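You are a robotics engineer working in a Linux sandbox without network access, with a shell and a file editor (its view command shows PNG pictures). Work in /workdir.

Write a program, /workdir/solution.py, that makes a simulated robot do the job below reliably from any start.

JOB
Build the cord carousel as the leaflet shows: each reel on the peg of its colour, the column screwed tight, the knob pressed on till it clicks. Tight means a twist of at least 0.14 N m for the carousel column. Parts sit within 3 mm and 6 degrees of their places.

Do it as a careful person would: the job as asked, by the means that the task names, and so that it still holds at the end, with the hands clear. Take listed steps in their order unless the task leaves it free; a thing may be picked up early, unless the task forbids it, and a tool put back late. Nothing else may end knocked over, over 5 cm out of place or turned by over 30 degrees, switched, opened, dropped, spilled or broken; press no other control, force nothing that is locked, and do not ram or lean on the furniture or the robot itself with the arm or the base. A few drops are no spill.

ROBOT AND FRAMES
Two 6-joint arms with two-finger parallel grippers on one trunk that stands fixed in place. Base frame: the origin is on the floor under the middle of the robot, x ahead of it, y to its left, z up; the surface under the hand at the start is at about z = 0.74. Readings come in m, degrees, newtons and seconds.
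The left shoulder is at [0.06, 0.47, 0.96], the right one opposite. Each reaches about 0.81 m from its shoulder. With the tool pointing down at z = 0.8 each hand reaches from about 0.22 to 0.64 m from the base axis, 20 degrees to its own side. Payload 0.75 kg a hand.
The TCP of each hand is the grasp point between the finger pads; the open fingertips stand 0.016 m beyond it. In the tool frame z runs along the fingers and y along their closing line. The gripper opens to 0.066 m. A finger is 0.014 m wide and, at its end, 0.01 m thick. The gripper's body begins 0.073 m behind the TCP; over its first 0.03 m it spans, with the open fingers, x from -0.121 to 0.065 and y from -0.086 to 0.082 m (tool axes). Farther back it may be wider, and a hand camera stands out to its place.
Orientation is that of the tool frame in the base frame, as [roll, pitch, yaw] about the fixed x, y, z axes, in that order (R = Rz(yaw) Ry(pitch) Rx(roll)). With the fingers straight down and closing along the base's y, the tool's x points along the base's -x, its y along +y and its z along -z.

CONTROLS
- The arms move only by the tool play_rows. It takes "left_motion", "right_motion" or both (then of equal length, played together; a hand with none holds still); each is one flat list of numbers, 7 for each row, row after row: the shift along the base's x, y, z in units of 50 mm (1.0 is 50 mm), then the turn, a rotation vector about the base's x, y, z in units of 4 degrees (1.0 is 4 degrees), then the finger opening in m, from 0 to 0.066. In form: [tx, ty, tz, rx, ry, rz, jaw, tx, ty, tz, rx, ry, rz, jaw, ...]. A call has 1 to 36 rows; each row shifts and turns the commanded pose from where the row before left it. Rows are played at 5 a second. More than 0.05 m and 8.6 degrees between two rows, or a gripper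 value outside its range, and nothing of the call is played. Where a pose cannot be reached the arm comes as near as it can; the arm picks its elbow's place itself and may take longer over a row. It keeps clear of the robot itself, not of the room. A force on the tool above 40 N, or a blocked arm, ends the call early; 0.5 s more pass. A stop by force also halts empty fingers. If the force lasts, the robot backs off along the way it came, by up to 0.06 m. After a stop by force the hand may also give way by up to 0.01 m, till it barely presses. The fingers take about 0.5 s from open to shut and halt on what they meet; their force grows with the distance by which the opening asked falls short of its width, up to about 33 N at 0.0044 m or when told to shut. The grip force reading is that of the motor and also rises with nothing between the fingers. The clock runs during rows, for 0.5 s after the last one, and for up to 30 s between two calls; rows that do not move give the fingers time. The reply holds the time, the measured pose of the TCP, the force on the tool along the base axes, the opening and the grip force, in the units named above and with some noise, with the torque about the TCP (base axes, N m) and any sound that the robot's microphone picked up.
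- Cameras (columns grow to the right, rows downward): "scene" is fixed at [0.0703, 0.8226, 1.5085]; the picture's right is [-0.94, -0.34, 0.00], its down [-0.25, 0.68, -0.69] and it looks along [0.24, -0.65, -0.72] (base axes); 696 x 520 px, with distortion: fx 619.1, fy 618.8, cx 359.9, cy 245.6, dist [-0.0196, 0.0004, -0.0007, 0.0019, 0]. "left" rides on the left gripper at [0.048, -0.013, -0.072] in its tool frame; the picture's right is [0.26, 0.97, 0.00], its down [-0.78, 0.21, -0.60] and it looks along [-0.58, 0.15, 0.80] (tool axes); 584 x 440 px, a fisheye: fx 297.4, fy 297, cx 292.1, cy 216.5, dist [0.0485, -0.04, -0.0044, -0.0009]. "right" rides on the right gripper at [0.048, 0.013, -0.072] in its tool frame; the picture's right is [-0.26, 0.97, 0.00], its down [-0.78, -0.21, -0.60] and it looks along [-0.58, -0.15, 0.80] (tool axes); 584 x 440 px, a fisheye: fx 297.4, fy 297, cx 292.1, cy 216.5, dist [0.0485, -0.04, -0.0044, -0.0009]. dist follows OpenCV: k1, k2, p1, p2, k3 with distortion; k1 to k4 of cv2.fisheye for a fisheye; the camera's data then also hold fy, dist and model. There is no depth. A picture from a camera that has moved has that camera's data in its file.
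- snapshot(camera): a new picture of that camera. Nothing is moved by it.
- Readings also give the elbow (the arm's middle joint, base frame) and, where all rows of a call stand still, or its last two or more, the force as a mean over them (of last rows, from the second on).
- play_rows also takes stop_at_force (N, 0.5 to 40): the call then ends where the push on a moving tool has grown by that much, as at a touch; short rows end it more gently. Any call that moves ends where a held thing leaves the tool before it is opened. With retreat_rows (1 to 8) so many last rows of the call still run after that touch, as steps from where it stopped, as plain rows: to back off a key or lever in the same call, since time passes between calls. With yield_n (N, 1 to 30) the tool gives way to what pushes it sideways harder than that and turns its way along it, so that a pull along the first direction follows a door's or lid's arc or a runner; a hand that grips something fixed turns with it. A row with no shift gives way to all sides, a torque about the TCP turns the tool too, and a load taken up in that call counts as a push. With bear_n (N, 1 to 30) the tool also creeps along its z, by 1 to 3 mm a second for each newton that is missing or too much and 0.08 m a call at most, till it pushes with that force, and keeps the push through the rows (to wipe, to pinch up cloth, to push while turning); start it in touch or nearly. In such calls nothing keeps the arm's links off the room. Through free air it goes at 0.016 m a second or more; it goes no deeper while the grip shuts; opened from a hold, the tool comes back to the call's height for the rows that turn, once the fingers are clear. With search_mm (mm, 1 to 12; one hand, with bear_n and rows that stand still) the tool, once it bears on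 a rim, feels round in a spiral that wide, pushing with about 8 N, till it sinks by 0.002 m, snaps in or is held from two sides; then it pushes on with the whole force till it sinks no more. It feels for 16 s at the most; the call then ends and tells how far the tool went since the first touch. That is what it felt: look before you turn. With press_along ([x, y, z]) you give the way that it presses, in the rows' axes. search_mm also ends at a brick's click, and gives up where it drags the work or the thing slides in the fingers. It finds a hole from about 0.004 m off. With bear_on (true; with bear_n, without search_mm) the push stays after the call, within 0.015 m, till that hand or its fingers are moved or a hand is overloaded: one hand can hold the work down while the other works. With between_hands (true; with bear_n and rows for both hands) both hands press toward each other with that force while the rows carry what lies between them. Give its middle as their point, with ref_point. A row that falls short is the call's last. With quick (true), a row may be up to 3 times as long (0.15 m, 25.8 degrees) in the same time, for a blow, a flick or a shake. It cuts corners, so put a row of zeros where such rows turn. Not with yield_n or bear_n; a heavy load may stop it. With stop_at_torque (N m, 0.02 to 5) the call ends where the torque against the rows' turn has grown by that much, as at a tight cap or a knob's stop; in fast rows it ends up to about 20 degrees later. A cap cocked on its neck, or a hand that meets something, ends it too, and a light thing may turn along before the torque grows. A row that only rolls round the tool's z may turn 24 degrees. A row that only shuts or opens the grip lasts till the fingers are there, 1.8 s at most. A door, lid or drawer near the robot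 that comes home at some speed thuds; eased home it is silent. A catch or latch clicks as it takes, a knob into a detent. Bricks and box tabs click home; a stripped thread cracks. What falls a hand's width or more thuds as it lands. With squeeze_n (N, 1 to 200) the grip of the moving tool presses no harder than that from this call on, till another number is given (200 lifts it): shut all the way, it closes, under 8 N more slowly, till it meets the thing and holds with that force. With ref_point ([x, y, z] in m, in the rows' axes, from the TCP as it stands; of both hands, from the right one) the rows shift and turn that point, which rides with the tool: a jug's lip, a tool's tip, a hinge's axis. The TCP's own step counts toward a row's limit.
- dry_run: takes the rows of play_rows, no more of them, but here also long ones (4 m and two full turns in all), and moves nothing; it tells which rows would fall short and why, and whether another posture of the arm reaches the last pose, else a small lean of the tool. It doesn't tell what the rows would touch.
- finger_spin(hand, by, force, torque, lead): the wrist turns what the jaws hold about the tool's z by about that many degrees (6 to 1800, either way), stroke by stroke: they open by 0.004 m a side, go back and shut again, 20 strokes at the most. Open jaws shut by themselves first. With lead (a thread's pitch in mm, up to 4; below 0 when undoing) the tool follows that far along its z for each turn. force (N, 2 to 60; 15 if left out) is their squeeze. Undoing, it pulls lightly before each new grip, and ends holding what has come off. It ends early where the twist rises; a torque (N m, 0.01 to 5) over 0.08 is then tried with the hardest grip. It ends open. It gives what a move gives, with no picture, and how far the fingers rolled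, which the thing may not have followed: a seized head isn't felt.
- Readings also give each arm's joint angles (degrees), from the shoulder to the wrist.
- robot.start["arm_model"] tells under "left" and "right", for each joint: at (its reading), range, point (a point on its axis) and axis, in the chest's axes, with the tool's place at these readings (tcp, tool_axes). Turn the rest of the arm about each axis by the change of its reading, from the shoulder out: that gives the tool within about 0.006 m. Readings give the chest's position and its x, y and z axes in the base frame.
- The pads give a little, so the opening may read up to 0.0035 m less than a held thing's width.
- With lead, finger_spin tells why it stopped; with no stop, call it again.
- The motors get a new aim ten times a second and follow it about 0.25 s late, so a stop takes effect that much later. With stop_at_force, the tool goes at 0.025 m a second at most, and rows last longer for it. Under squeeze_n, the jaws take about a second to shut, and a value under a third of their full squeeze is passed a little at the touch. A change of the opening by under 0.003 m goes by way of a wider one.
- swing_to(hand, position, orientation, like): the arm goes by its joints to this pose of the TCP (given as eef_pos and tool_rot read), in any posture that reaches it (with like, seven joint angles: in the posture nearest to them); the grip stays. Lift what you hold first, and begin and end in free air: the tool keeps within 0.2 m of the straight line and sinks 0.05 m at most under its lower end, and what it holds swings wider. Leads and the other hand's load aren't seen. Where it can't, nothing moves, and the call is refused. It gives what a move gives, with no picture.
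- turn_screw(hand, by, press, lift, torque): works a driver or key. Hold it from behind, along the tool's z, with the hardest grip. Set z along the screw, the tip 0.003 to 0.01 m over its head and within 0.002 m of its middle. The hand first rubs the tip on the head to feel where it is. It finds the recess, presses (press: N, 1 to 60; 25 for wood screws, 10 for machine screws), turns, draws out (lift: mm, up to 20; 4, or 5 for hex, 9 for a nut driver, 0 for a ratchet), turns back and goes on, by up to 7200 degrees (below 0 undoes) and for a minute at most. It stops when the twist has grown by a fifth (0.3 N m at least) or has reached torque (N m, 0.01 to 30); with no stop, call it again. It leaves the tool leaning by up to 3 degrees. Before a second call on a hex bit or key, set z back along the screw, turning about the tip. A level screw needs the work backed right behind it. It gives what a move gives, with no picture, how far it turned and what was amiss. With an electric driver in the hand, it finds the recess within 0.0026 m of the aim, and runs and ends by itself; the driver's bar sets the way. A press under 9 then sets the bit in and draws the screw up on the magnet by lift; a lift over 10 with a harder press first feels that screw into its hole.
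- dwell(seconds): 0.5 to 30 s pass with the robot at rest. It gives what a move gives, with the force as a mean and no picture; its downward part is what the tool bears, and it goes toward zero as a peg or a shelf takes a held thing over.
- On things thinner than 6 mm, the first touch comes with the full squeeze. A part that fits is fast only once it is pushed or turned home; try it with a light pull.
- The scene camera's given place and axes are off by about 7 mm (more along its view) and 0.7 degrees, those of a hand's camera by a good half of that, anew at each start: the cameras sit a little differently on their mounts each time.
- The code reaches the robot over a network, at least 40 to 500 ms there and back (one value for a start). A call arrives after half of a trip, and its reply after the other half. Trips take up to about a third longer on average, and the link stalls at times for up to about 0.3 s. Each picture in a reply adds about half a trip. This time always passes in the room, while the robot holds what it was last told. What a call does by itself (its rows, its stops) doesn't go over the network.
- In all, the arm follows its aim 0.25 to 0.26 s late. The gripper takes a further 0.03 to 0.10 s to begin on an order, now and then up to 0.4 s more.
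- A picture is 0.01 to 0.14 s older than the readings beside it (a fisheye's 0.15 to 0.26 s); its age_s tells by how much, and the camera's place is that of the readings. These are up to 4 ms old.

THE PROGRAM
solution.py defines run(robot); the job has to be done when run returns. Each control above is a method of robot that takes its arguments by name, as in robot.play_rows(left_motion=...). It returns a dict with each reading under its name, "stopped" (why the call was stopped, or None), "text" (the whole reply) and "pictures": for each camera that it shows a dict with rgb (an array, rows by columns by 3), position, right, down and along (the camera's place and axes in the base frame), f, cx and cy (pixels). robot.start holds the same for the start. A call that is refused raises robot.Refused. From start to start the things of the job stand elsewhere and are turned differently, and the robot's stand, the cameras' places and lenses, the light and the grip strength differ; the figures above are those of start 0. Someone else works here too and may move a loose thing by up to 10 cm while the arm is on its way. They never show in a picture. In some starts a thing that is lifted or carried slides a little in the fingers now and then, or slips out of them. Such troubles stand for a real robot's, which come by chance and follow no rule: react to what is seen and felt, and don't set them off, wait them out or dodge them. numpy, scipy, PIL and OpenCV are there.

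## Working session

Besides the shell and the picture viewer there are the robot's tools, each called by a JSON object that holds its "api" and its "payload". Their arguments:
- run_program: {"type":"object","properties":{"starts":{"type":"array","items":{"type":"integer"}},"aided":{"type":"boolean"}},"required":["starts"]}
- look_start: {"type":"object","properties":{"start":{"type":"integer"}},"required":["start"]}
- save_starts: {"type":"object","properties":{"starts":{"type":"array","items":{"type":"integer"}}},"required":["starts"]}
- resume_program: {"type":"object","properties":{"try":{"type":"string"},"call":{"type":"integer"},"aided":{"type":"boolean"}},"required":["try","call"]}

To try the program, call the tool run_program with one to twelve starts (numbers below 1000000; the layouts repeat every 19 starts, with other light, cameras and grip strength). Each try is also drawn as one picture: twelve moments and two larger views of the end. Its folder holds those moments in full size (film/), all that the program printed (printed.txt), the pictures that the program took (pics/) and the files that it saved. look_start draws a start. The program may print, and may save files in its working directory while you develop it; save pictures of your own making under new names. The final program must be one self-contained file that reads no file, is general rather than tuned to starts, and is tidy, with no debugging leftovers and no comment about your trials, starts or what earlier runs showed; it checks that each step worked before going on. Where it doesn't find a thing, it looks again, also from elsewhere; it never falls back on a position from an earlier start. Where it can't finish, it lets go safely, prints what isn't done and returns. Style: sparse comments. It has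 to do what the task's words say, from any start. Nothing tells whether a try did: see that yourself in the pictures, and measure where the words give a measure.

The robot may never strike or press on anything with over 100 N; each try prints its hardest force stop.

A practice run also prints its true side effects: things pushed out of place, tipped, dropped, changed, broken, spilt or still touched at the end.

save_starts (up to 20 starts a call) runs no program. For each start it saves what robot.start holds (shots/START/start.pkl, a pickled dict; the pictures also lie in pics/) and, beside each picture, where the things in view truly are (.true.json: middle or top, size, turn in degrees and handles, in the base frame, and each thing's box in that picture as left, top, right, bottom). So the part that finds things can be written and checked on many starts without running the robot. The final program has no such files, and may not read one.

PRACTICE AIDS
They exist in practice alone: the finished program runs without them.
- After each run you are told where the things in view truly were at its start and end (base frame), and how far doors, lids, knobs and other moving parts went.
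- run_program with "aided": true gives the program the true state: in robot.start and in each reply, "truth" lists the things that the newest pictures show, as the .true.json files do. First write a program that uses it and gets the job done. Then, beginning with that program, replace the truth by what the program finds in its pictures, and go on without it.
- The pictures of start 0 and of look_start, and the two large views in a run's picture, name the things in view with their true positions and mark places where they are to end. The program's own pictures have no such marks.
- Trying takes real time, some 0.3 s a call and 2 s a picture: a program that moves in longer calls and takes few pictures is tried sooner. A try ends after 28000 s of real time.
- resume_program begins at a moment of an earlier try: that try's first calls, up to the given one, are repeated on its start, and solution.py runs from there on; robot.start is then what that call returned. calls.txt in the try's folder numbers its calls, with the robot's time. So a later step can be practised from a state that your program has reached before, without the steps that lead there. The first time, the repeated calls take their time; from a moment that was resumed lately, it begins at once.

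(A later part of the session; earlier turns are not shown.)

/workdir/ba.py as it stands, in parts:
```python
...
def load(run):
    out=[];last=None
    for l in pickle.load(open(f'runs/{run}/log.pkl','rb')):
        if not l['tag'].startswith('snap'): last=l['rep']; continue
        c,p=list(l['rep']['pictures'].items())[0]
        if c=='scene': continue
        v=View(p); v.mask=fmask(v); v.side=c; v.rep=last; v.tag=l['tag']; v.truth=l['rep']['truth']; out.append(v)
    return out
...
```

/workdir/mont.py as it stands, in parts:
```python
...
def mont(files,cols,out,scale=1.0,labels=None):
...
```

View /workdir/v/a.png

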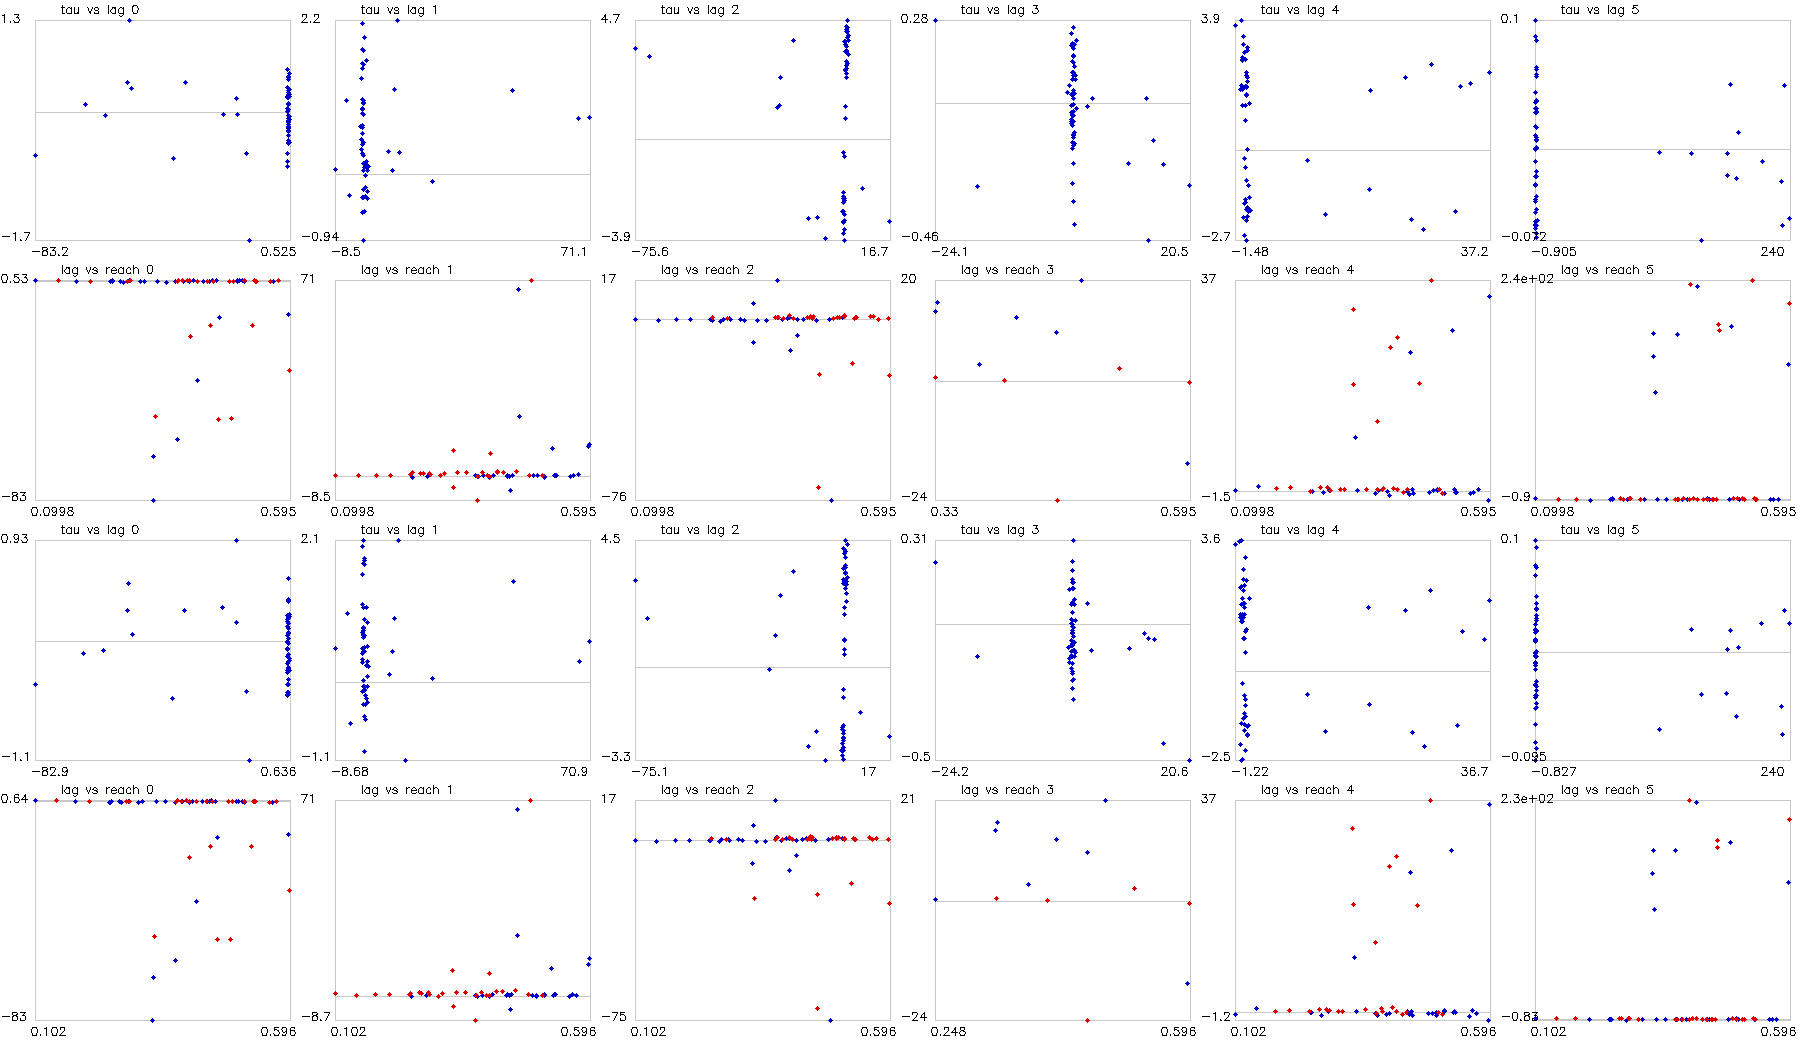

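```bash
cd /workdir; ls -la; cat kin.py explib.py geo.py
```

```text
total 415252
drwxr-xr-x  7 agent agent      4096 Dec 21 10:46 .
drwxr-xr-x 22 root  root       4096 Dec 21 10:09 ..
-rw-r--r--  1 agent agent 140056029 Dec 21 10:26 V.pkl
-rw-r--r--  1 agent agent 122415495 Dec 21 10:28 V2.pkl
-rw-r--r--  1 agent agent  54193592 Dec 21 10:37 V4_0.pkl
-rw-r--r--  1 agent agent  54206726 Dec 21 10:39 V4_10.pkl
-rw-r--r--  1 agent agent  54185069 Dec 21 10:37 V4_7.pkl
-rw-r--r--  1 agent agent      4524 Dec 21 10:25 ba.py
-rw-r--r--  1 agent agent      4658 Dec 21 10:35 ba2.py
-rw-r--r--  1 agent agent       553 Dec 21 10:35 ba3.py
-rw-r--r--  1 agent agent      1182 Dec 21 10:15 e1.py
-rw-r--r--  1 agent agent      1742 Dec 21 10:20 e2.py
-rw-r--r--  1 agent agent      1254 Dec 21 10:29 e3.py
-rw-r--r--  1 agent agent       892 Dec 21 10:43 e4.py
-rw-r--r--  1 agent agent      1665 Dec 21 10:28 em.py
-rw-r--r--  1 agent agent      1842 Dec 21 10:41 em2.py
-rw-r--r--  1 agent agent      2351 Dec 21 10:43 explib.py
-rw-r--r--  1 agent agent     11648 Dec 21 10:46 fr0.npy
-rw-r--r--  1 agent agent     11648 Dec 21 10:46 fr7.npy
-rw-r--r--  1 agent agent      5144 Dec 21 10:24 geo.py
-rw-r--r--  1 agent agent      1561 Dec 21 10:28 kin.py
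-rw-r--r--  1 agent agent      1532 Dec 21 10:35 mont.py
-rw-r--r--  1 agent agent      2397 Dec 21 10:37 o0.txt
-rw-r--r--  1 agent agent       642 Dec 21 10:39 o10.txt
-rw-r--r--  1 agent agent       640 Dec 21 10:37 o7.txt
drwxr-xr-x  2 agent agent      4096 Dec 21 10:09 pics
drwxr-xr-x  9 agent agent      4096 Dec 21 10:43 runs
drwxr-xr-x 21 agent agent      4096 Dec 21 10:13 shots
-rw-r--r--  1 agent agent      4804 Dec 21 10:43 solution.py
-rw-r--r--  1 agent agent       675 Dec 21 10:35 st.py
-rw-r--r--  1 agent agent       437 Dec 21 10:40 st2.py
-rw-r--r--  1 agent agent      1228 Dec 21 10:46 st3.py
drwxr-xr-x  3 agent agent      4096 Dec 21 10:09 start0
drwxr-xr-x  2 agent agent      4096 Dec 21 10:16 v
import numpy as np
from scipy.spatial.transform import Rotation as Rot
def rz(a):
    c,s=np.cos(np.radians(a)),np.sin(np.radians(a)); return np.array([[c,-s,0],[s,c,0],[0,0,1.]])
def ry(a):
    c,s=np.cos(np.radians(a)),np.sin(np.radians(a)); return np.array([[c,0,s],[0,1.,0],[-s,0,c]])
def rx(a):
    c,s=np.cos(np.radians(a)),np.sin(np.radians(a)); return np.array([[1.,0,0],[0,c,-s],[0,s,c]])
SG={'left':-1,'right':1}
T0=np.array([[0,0,1.],[0,1,0],[-1,0,0]])
def fk(side,q,L=0.2):
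    g=SG[side]
    R=rz(g*q[0])@ry(q[1]); p=np.array([0.06,-g*0.47,0.96])+R@[0.06,0,0.3]
    R=R@ry(q[2]-90); p=p+R@[0.3,0,0]
    R=R@rx(g*q[3])@ry(q[4])@rx(g*q[5])
    return p+R@[L,0,0],R@T0
def q6(rep,side):
    q=rep[side+'_joint angles']; return np.array(q[:2]+q[3:])
LIM=np.array([[-175,175],[-104,70],[2,178],[-175,175],[-105,126],[-175,175.]])
U=np.hypot(.06,.3); UA=np.degrees(np.arctan2(.06,.3))
def ik(side,p,R,L=0.2):
    g=SG[side]
    w=np.asarray(p)-L*R[:,2]-[0.06,-g*0.47,0.96]
    az=np.degrees(np.arctan2(w[1],w[0])); r=np.hypot(w[0],w[1]); d=np.hypot(r,w[2])
    if d>=U+0.3 or d<0.02: return None
    a=np.degrees(np.arccos((U*U+d*d-.09)/(2*U*d))); b=np.degrees(np.arccos((U*U+.09-d*d)/(2*U*.3)))
    q2=np.degrees(np.arctan2(r,w[2]))-a-UA; q3=180-b+UA
    M=(rz(az)@ry(q2+q3-90)).T@R@T0.T
    q5=np.degrees(np.arccos(np.clip(M[0,0],-1,1)))
    q4=np.degrees(np.arctan2(M[1,0],-M[2,0])); q6=np.degrees(np.arctan2(M[0,1],M[0,2]))
    if abs(q4)>100: q4,q5,q6=q4-np.copysign(180,q4),-q5,q6-np.copysign(180,q6)
    return np.array([g*az,q2,q3,g*q4,q5,g*q6])
import numpy as np, pickle, time
from scipy.spatial.transform import Rotation as Rot
DOWN=np.diag([-1.,1,-1])
LOG=[]
class Arm:
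    def __init__(s,robot,side):
        s.r=robot; s.side=side; s.last=robot.start
        s.p,s.R=s.read(); s.jaw=0.066
    def read(s):
        return np.array(s.last[s.side+'_eef_pos']),Rot.from_euler('xyz',s.last[s.side+'_tool_rot'],degrees=True).as_matrix()
    def go(s,p,R=None,jaw=None,step=0.04,hold=0,tag='',**kw):
        p=np.array(p,float); R=s.R if R is None else R; jaw=s.jaw if jaw is None else jaw
        d=p-s.p; w=Rot.from_matrix(R@s.R.T).as_rotvec(degrees=True)
        n=int(max(1,np.ceil(np.linalg.norm(d)/step),np.ceil(np.linalg.norm(w)/8)))
        rows=(list(d/n/0.05)+list(w/n/4)+[jaw])*n+([0]*6+[jaw])*hold
        t=time.time()
        s.last=s.r.play_rows(**{s.side+'_motion':[float(x) for x in rows]},**kw)
        s.p,s.R,s.jaw=p,R,jaw
        q,Q=s.read()
        if 0: print(tag,s.side,'t',s.last['t'],'err',np.round((q-p)*1000,1),np.round(Rot.from_matrix(Q@R.T).as_rotvec(degrees=True),1),'F',s.last[s.side+'_wrist_force'],'op',s.last[s.side+'_opening'],s.last['stopped'],list(s.last.get('pictures',{})),'%.1f'%(time.time()-t))
        LOG.append(dict(tag=tag,side=s.side,p=p,R=R,rep=s.last))
        return s.last
    def snap(s,tag='',cam=None):
        t=time.time()
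        r=s.r.snapshot(camera=cam or s.side)
        if 0: print('snap',tag,list(r['pictures']),'%.1f'%(time.time()-t))
        LOG.append(dict(tag='snap '+tag,side=s.side,p=s.p,R=s.R,rep=r))
        return r
def save(): pickle.dump(LOG,open('log.pkl','wb'))
def truth(robot,name):
    return [np.array(t['centre']) for t in robot.start['truth'] if t['name']==name]

def azim(side,p): return np.degrees(np.arctan2(p[1]+SG[side]*0.47,p[0]-0.06))
def pose(side,p,tilt=0,spin=0): return rz(azim(side,p))@ry(-tilt)@rz(spin)@DOWN
def back(side,p,d,z):
    a=np.radians(azim(side,p)); return np.array([p[0]-d*np.cos(a),p[1]-d*np.sin(a),z])
def ok(side,p,R):
    q=ik(side,p,R); return q is not None and q[2]>22 and np.all(q>LIM[:,0]+3) and np.all(q<LIM[:,1]-3)
def sync(a,p,R):
    a.last=a.r.swing_to(hand=a.side,position=[float(x) for x in p],orientation=[float(x) for x in Rot.from_matrix(R).as_euler('xyz',degrees=True)])
    a.p,a.R=np.array(p,float),R; LOG.append(dict(tag='swing',side=a.side,p=a.p,R=a.R,rep=a.last))
import numpy as np, cv2, pickle
from kin import *
TABLE=0.74
G=dict(
 foot=[(78,0),(78,7),(76,9),(6,9),(6,52),(4,55),(4,68),(3,69),(0,69)],
 ring=[(18,0),(18,10),(6.5,10)],
 large=[(96,0),(96,8),(14,8),(14,24),(6.5,24)],
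 small=[(90,0),(90,8),(14,8),(14,24),(5.5,24)],
 peg=[(14.5,8),(14.5,28),(12.5,34),(0,34)],
 reel=[(24.5,0),(24.5,1.5),(23.5,1.5),(23.5,44.5),(24.5,44.5),(24.5,46),(16,46)],
 column=[(13,0),(13,46),(18,48),(18,54),(5,54),(5,92),(4,94),(0,94)],
 knob=[(12,0),(12,14),(17,22),(17,34),(12,40),(0,42)],
)
G={k:np.array(v,float)/1000 for k,v in G.items()}
PEGR={'large':0.064,'small':0.060}
NAME={'carousel foot':'foot','thrust ring':'ring','large turntable':'large','small turntable':'small','satin cord reel':'reel','carousel column':'column','carousel knob':'knob'}
class View:
    def __init__(s,pic):
        s.rgb=pic['rgb']; s.im=pic['rgb'].astype(np.float32)
        s.f=np.array([pic['f'],pic['fy']]); s.c=np.array([pic['cx'],pic['cy']]); s.k=np.array(pic['dist'])
        R=np.array([pic['right'],pic['down'],pic['along']]).T
        u,_,vt=np.linalg.svd(R); s.R=u@vt; s.p=np.array(pic['position'],float)
        s.R0,s.p0=s.R.copy(),s.p.copy()
    def pix(s,X):
        rho=np.hypot(X[...,0],X[...,1])+1e-12; t=np.arctan2(rho,X[...,2]); t2=np.minimum(t,1.2)**2; k=s.k
        d=t*(1+t2*(k[0]+t2*(k[1]+t2*(k[2]+t2*k[3]))))
        return X[...,:2]*(d/rho)[...,None]*s.f+s.c
    def project(s,P): return s.pix((P-s.p)@s.R)
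    def ray(s,uv):
        m=(np.asarray(uv,float)-s.c)/s.f; d=np.linalg.norm(m,axis=-1)+1e-12; t=d.copy(); k=s.k
        for _ in range(8):
            t2=np.minimum(t,1.2)**2; t=d/(1+t2*(k[0]+t2*(k[1]+t2*(k[2]+t2*k[3]))))
        return np.concatenate([m*(np.sin(t)/d)[...,None],np.cos(t)[...,None]],-1)
def pieces(kind,pos,yaw):
    out=[(kind,np.array(pos,float))]
    if kind in PEGR:
        for k in range(5):
            a=np.radians(yaw+72*k); out.append(('peg',pos+PEGR[kind]*np.array([np.cos(a),np.sin(a),0])))
    return out
def contour(prof,c,step):
    """samples (segment, fraction, azimuth, is limb) seen from c (relative to the piece)"""
    out=[]; D=np.hypot(c[0],c[1]); a0=np.arctan2(c[1],c[0])
    d=np.diff(prof,axis=0); n=np.c_[d[:,1],-d[:,0]]; n/=np.linalg.norm(n,axis=1)[:,None]+1e-12
    face=lambda i,a,k:n[i,0]*(D*np.cos(a-a0)-prof[k,0])+n[i,1]*(c[2]-prof[k,1])
    for k,(r,z) in enumerate(prof):
        if r<1e-4: continue
        m=int(np.clip(2*np.pi*r/step,12,160)); a=np.arange(m)*2*np.pi/m
        f=np.zeros(m,bool)
        if k>0: f|=face(k-1,a,k)>0
        if k<len(d): f|=face(k,a,k)>0
        for x in a[f]: out.append((min(k,len(d)-1),float(k==len(d)),x,0))
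    for i in range(len(d)):
        if abs(n[i,0])<0.2: continue
        x=(prof[i,0]-n[i,1]/n[i,0]*(c[2]-prof[i,1]))/D
        if abs(x)>=1: continue
        m=max(1,int(np.linalg.norm(d[i])/step))
        for sg in (-1,1):
            for t in (np.arange(m)+.5)/m: out.append((i,t,a0+sg*np.arccos(x),1))
    return np.array(out)
def points(prof,S):
    i=S[:,0].astype(int); q=prof[i]+(prof[i+1]-prof[i])*S[:,1:2]
    return np.c_[q[:,0]*np.cos(S[:,2]),q[:,0]*np.sin(S[:,2]),q[:,1]]
def tangents(prof,S):
    i=S[:,0].astype(int); d=prof[i+1]-prof[i]; c,s=np.cos(S[:,2]),np.sin(S[:,2])
    T=np.where(S[:,3:4]>0,np.c_[d[:,0]*c,d[:,0]*s,d[:,1]],np.c_[-s,c,0*c]); return T/np.linalg.norm(T,axis=1)[:,None]
def hidden(P,c,prof,eps=3e-4):
    h=np.zeros(len(P),bool); v=c-P
    for (r0,z0),(r1,z1) in zip(prof[:-1],prof[1:]):
        if z1-z0<2*eps: continue
        ta,tb=(z0+eps-P[:,2])/v[:,2],(z1-eps-P[:,2])/v[:,2]
        lo,hi=np.maximum(np.minimum(ta,tb),0),np.minimum(np.maximum(ta,tb),1)
        k=(r1-r0)/(z1-z0); a=r0-eps+k*(P[:,2]-z0); b=k*v[:,2]
        A=v[:,0]**2+v[:,1]**2-b*b; B=P[:,0]*v[:,0]+P[:,1]*v[:,1]-a*b; C=P[:,0]**2+P[:,1]**2-a*a
        f=lambda t:A*t*t+2*B*t+C
        tm=np.clip(-B/np.where(abs(A)<1e-12,1e-12,A),lo,np.maximum(lo,hi))
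        h|=(hi>lo)&(np.minimum(f(tm),np.minimum(f(lo),f(hi)))<0)
    return h
def samples(v,things,px=5):
    allp=[(j,k,n,p) for j,t in enumerate(things) for k,(n,p) in enumerate(pieces(t['kind'],t['pos'],t['yaw']))]
    out=[]
    for j,k,n,p in allp:
        c=v.p-p; S=contour(G[n],c,px*np.linalg.norm(c)/300); P=points(G[n],S)+p
        X=(P-v.p)@v.R; uv=v.pix(X)
        ok=(X[:,2]>0.42*np.linalg.norm(X,axis=1))&(uv[:,0]>4)&(uv[:,0]<579)&(uv[:,1]>4)&(uv[:,1]<435)
        if ok.sum()<3: continue
        S,P=S[ok],P[ok]; h=np.zeros(len(P),bool)
        for j2,k2,n2,p2 in allp:
            if np.linalg.norm(p2-p)<0.3: h|=hidden(P-p2,v.p-p2,G[n2])
        S,P=S[~h],P[~h]
        if len(S): out.append((j,k,n,S,P,tangents(G[n],S)))
    return out
def things_of(truth):
    return [dict(kind=NAME[t['name']],pos=np.array(t['centre'][:2]+[t['foot_top_z'][0]]),yaw=t['yaw']) for t in truth if t['name'] in NAME]
def draw(v,things,sc=2,px=5):
    im=cv2.resize(v.rgb[:,:,::-1],None,fx=sc,fy=sc,interpolation=cv2.INTER_CUBIC)
    for j,k,n,S,P,T in samples(v,things,px):
        for u in v.project(P): cv2.circle(im,tuple(np.round(((u+.5)*sc-.5)*16).astype(int)),16,(0,255,0) if k!=1 else (255,0,255),-1,cv2.LINE_AA,4)
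    return im
```

```bash
cd /workdir; cat ba.py em2.py e4.py mont.py
```

```text
from geo import *
import geo, json
from mont import mont
from scipy.optimize import least_squares
np.set_printoptions(precision=2,suppress=True,linewidth=200)
def fmask(v):
    g=cv2.GaussianBlur(v.im.max(2),(0,0),1); m=(g<62).astype(np.uint8)
    m=cv2.morphologyEx(m,cv2.MORPH_OPEN,np.ones((3,3),np.uint8))
    n,lab=cv2.connectedComponents(m); keep=np.unique(np.r_[lab[-1],lab[:,0],lab[:,-1],lab[0,:50],lab[0,-50:]]); keep=keep[keep>0]
    m=np.isin(lab,keep).astype(np.uint8); m=cv2.morphologyEx(m,cv2.MORPH_CLOSE,np.ones((45,45),np.uint8))
    return cv2.dilate(m,np.ones((9,9),np.uint8))>0
def edges(v,uv,n,rng,sig=None):
    st=0.5; s=np.arange(-rng-1.5,rng+1.51,st); t=np.c_[-n[:,1],n[:,0]]
    pr=0
    for o in (-1.2,0,1.2):
        q=(uv+o*t)[:,None]+s[None,:,None]*n[:,None]
        pr=pr+cv2.remap(v.im,q[...,0].astype(np.float32),q[...,1].astype(np.float32),cv2.INTER_CUBIC,borderMode=cv2.BORDER_REPLICATE)/3
    g=np.linalg.norm(pr[:,4:]+pr[:,3:-1]-pr[:,1:-3]-pr[:,:-4],axis=2)/3; s=s[2:-2]
    pk=(g[:,1:-1]>=g[:,2:])&(g[:,1:-1]>=g[:,:-2])
    sc=np.where(pk,np.sqrt(g[:,1:-1])*np.exp(-.5*(s[1:-1]/(sig or rng))**2),0)
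    i=sc.argmax(1)+1; r=np.arange(len(uv)); a,b,c=g[r,i-1],g[r,i],g[r,i+1]
    d=s[i]+st*np.clip(.5*(a-c)/np.minimum(a-2*b+c,-1e-6),-.5,.5)
    return d,np.where(sc.max(1)>0,b,0)
def gather(v,things,px=5):
    out=samples(v,things,px)
    if not out: return None
    P=np.vstack([o[4] for o in out]); T=np.vstack([o[5] for o in out]); S=np.vstack([o[3] for o in out])
    J=np.concatenate([[o[0]]*len(o[3]) for o in out]); K=np.concatenate([[o[1]]*len(o[3]) for o in out]); N=np.concatenate([[o[2]]*len(o[3]) for o in out])
    uv=v.project(P); t=v.project(P+1e-4*T)-uv; t/=np.linalg.norm(t,axis=1)[:,None]; n=np.c_[t[:,1],-t[:,0]]
    ok=~v.mask[uv[:,1].astype(int),uv[:,0].astype(int)]
    return {k:x[ok] for k,x in dict(P=P,S=S,J=J,K=K,N=N,uv=uv,n=n).items()}
def coarse(v,things):
    D=gather(v,things,7); im=cv2.GaussianBlur(v.im,(0,0),1.5)
    gx,gy=cv2.Sobel(im,-1,1,0)/8,cv2.Sobel(im,-1,0,1)/8
    A,B,C=(gx*gx).sum(2),(gx*gy).sum(2),(gy*gy).sum(2); m=A+C; w=1/(m+30); w[v.mask]=0
    c2,s2=(A-C)*w,2*B*w; n=D['n']; nc,ns=n[:,0]**2-n[:,1]**2,2*n[:,0]*n[:,1]
    best=[]
    X0=(D['P']-v.p)@v.R
    rng=np.random.default_rng(0)
    def score(x):
        X=(X0[None]-x[:,None,3:])@Rot.from_rotvec(x[:,:3]).as_matrix(); u=np.round(v.pix(X)).astype(int)
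        a,b=np.clip(u[...,1],0,439),np.clip(u[...,0],0,583)
        return (c2[a,b]*nc+s2[a,b]*ns).mean(1)
    sd=np.array([.04]*3+[.006]*3); x=rng.normal(size=(3000,6))*sd
    for it in range(8):
        s=np.concatenate([score(x[i:i+200]) for i in range(0,len(x),200)]); e=x[np.argsort(-s)[:25]]
        x=np.vstack([e,np.repeat(e,24,0)+rng.normal(size=(600,6))*sd*.35*.75**it])
    x=e[0]; v.p=v.p+v.R@x[3:]; v.R=v.R@Rot.from_rotvec(x[:3]).as_matrix()
def refine(v,things,rngs=(5,3,2,2)):
    for r in rngs:
        D=gather(v,things); d,g=edges(v,D['uv'],D['n'],r); ok=g>6
        X=(D['P']-v.p)@v.R
        f=lambda x:(((v.pix((X-x[3:])@Rot.from_rotvec(x[:3]).as_matrix())-D['uv'])*D['n']).sum(1)-d)[ok]
        x=least_squares(f,np.zeros(6),loss='cauchy',f_scale=r/4,x_scale=[1,1,1,.2,.2,.2]).x
        v.p=v.p+v.R@x[3:]; v.R=v.R@Rot.from_rotvec(x[:3]).as_matrix()
    return np.median(abs(f(x))),ok.sum()
def start_things(s):
    T={}
    for c in ['scene','left','right']:
        for t in json.load(open(f'shots/{s}/pics/000_{c}.true.json'))['things']: T[(t['name'],tuple(t['centre']))]=t
    th=things_of(T.values())
    for t in th: t['yaw']-=90
    return th
def load(run):
    out=[];last=None
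    for l in pickle.load(open(f'runs/{run}/log.pkl','rb')):
        if not l['tag'].startswith('snap'): last=l['rep']; continue
        c,p=list(l['rep']['pictures'].items())[0]
        if c=='scene': continue
        v=View(p); v.mask=fmask(v); v.side=c; v.rep=last; v.tag=l['tag']; v.truth=l['rep']['truth']; out.append(v)
    return out
if __name__=='__main__':
    V=load('002_start0')+load('003_start0')
    th=start_things(0)
    for i,v in enumerate(V):
        v.moved=i>=13+7
        v.things=[dict(t) for t in th]
        if v.moved:
            for t in v.things:
                if t['kind']=='small': t['pos']=np.array([0.532,-0.161,.74])
        coarse(v,v.things); r=refine(v,v.things)
        print(i,v.tag,v.side,r,'dp',(v.p-v.p0)*1000,'dr',Rot.from_matrix(v.R@v.R0.T).as_rotvec(degrees=True))
    pickle.dump(V,open('V.pkl','wb'))
    mont([draw(V[i],V[i].things) for i in (14,16,18,23)],2,'v/a.png',.8)
from ba import *
MOUNT={'left':(np.array([48.3,-12.9,-72.1])/1000,Rot.from_euler('xyz',[-36.67,0,75.15],degrees=True).as_matrix()),'right':(np.array([48.3,12.9,-72.1])/1000,Rot.from_euler('xyz',[-36.67,0,104.85],degrees=True).as_matrix())}
for s in (0,7,10):
  V,things,PAR=pickle.load(open(f'V4_{s}.pkl','rb'))
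  for side in ['left','right']:
    mp,mR=MOUNT[side]
    W=[v for v in V if v.side==side and v.res<0.33 and ('rand' in v.tag)]; M=[]
    for v in W:
        R=v.R0@mR.T; v.q=ik(side,v.p0-R@mp,R); v.tp=v.p0-R@mp; v.tR=R
        Q=Rot.from_euler('xyz',v.rep[side+'_tool_rot'],degrees=True).as_matrix()
        M.append(np.r_[Q.T@(v.p0-v.rep[side+'_eef_pos'])*1000,Rot.from_matrix(Q.T@v.R0).as_euler('xyz',degrees=True)])
    print(s,side,len(W),np.mean(M,0),np.std(M,0))
    def model(x,v,mode):
        q=v.q+x[:6]; e=np.radians(np.cumsum([v.q[1],v.q[2]-90]))
        r2=.06*np.cos(e[0])+.3*np.sin(e[0]); r3=.3*np.cos(e[1]); r5=np.hypot(*fk(side,v.q)[1][:2,2])
        if mode>=1: q=q+np.array([0,x[12]*(r2+.6*r3-.4),x[13]*(r3-.25),0,x[14]*r5,0])
        if mode>=3: q=q+x[21:27]*(v.q-[30,30,80,0,60,0])/100
        p,R=fk(side,q)
        if mode>=2:
            B=Rot.from_rotvec(x[18:21],degrees=True).as_matrix(); p=B@(p-[.4,0,.9])+[.4,0,.9]+x[15:18]/1000; R=B@R
        return p+R@(mp+x[6:9]/1000),R@Rot.from_rotvec(x[9:12],degrees=True).as_matrix()@mR
    for mode in (0,2,3):
        def f(x,pr=True):
            o=[]
            for v in W:
                p,R=model(x,v,mode); o.append(np.r_[(p-v.p)*1000,5*Rot.from_matrix(R@v.R.T).as_rotvec(degrees=True)])
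            return np.r_[np.ravel(o)*2,x[:6]/5,x[6:9]/5,x[9:12]/.4,x[12:15]/10,x[15:18]/10,x[18:21],x[21:]/2] if pr else np.array(o)/[1,1,1,5,5,5]
        x=least_squares(f,np.zeros(27)).x; r=f(x,False); print('  ',mode,r.std(0),x[:[12,15,21,27][mode]].round(1))
def run(robot):
    rng=np.random.default_rng(1)
    R=Arm(robot,'right'); R.go([0.30,-0.45,1.0],pose('right',[0.30,-0.45,1.0]))
    a=Arm(robot,'left'); s='left'
    p=np.array([0.40,0.14,0.93]); sync(a,p,pose(s,p))
    for k in range(5): a.go(a.p,tag='zero')
    for k in range(14): a.go(a.p-[0,0,.002],tag='down')
    for k in range(8): a.go(a.p+[0.0005,0,0],tag='x')
    for k in range(3): a.go(a.p,tag='zero')
    for k in range(14): a.go(a.p+[0,0,.003],tag='up')
    for k in range(3): a.go(a.p-[0,0,.02],tag='slowdown',step=0.002)
    for k in range(3): a.go(a.p+[0,0,.02],tag='slowup',step=0.002)
    n=0
    while n<60:
        p=np.array([rng.uniform(.22,.62),rng.uniform(-.05,.55),rng.uniform(.87,.98)])
        Q=pose(s,p,rng.choice([0,0,10,25]),rng.uniform(-70,70))
        if not ok(s,p,Q) or not ok(s,(p+a.p)/2,Q): continue
        n+=1; a.go(p,Q,hold=2,tag='rand')
    save()
import cv2,numpy as np,sys
def mont(files,cols,out,scale=1.0,labels=None):
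    ims=[cv2.imread(f) if isinstance(f,str) else f for f in files]
    h=max(i.shape[0] for i in ims); w=max(i.shape[1] for i in ims)
    rows=(len(ims)+cols-1)//cols
    M=np.zeros((rows*h,cols*w,3),np.uint8)
    for k,i in enumerate(ims):
        i=i.copy()
        if labels: cv2.putText(i,str(labels[k]),(5,20),0,0.6,(0,255,255),2)
        M[k//cols*h:k//cols*h+i.shape[0],k%cols*w:k%cols*w+i.shape[1]]=i
    if scale!=1: M=cv2.resize(M,None,fx=scale,fy=scale,interpolation=cv2.INTER_AREA if scale<1 else cv2.INTER_CUBIC)
    cv2.imwrite(out,M)
def plot(series,w=300,h=260,title='',diag=False,line=True):
    im=np.full((h,w,3),255,np.uint8); X=np.concatenate([s[0] for s in series]); Y=np.concatenate([s[1] for s in series])
    x0,x1,y0,y1=X.min(),X.max()+1e-9,Y.min(),Y.max()+1e-9
    f=lambda x,y:(int(35+(x-x0)/(x1-x0)*(w-45)),int(h-20-(y-y0)/(y1-y0)*(h-40)))
    cv2.rectangle(im,f(x0,y0),f(x1,y1),(200,200,200))
    if y0<0<y1: cv2.line(im,f(x0,0),f(x1,0),(200,200,200))
    if diag: cv2.line(im,f(x0,x0),f(x1,x1),(150,150,150))
    for (x,y),c in zip(series,[(200,0,0),(0,0,220),(0,150,0),(0,140,220),(160,0,160),(0,0,0)]*9):
        P=[f(a,b) for a,b in zip(x,y)]
        if line: cv2.polylines(im,[np.array(P)],False,c,1,cv2.LINE_AA)
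        for p in P: cv2.circle(im,p,2,c,-1)
    for t,p in [('%.2g'%y1,(0,22)),('%.2g'%y0,(0,h-20)),('%.3g'%x0,(30,h-5)),('%.3g'%x1,(w-40,h-5)),(title,(60,13))]: cv2.putText(im,t,p,0,.4,(0,0,0))
    return im
```

View /workdir/start0/pics/000_scene.png

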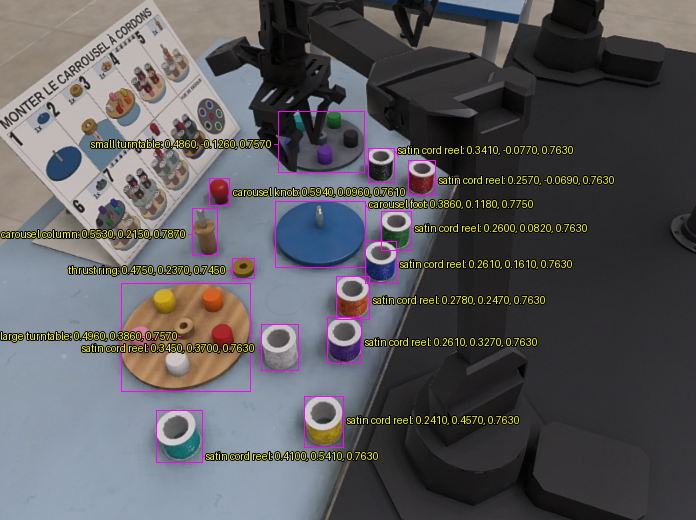

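```bash
cd /workdir; rm -f V.pkl V2.pkl; cat > lay.py <<'E'
import json,cv2,numpy as np
from mont import mont
def truth(s):
    T={}
    for c in ['scene','left','right']:
        for t in json.load(open(f'shots/{s}/pics/000_{c}.true.json'))['things']: T[(t['name'],tuple(t['centre']))]=t
    return list(T.values())
if __name__=='__main__':
  ims=[]
  for s in range(19):
    im=np.full((330,480,3),255,np.uint8); k=400
    f=lambda x,y:(int(260-y*k),int(330-(x-.08)*k))
    for sy in (.47,-.47): cv2.circle(im,f(.06,sy),int(.59*k),(200,200,200)); 
    for t in truth(s):
        n=t['name']; c=t['centre']
        r={'carousel foot':77,'thrust ring':18,'large turntable':96,'small turntable':90,'satin cord reel':24.5,'carousel column':18,'carousel knob':16.6}.get(n)
        col={'carousel foot':(200,80,0),'thrust ring':(0,180,220),'large turntable':(40,110,170),'small turntable':(90,90,90),'satin cord reel':(0,150,0),'carousel column':(160,0,160),'carousel knob':(0,0,255)}.get(n,(0,0,0))
        if r: cv2.circle(im,f(*c[:2]),int(r*k/1000),col,2)
        else: cv2.putText(im,n[:8],f(*c[:2]),0,.4,col); 
        if s==0 and not r: print(t)
    cv2.putText(im,str(s),(5,20),0,.7,(0,0,0)); cv2.rectangle(im,(0,0),(479,329),(0,0,0)); ims.append(im)
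  mont(ims,4,'v/lay.png')
E
python lay.py; ls runs/*/ | head -60; cat runs/005_start0/printed.txt | head -30
```

```text
runs/002_start0/:
calls.txt
film
film.png
log.pkl
pics
printed.txt
solution.py

runs/003_start0/:
calls.txt
film
film.png
log.pkl
pics
printed.txt
solution.py

runs/004_start0/:
calls.txt
film
film.png
log.pkl
pics
printed.txt
solution.py

runs/004_start10/:
calls.txt
film
film.png
log.pkl
pics
printed.txt
solution.py

runs/004_start7/:
calls.txt
film
film.png
log.pkl
pics
printed.txt
solution.py

runs/005_start0/:
calls.txt
film
film.png
log.pkl
pics
printed.txt
solution.py

runs/005_start7/:
calls.txt
film
film.png
log.pkl
pics
```

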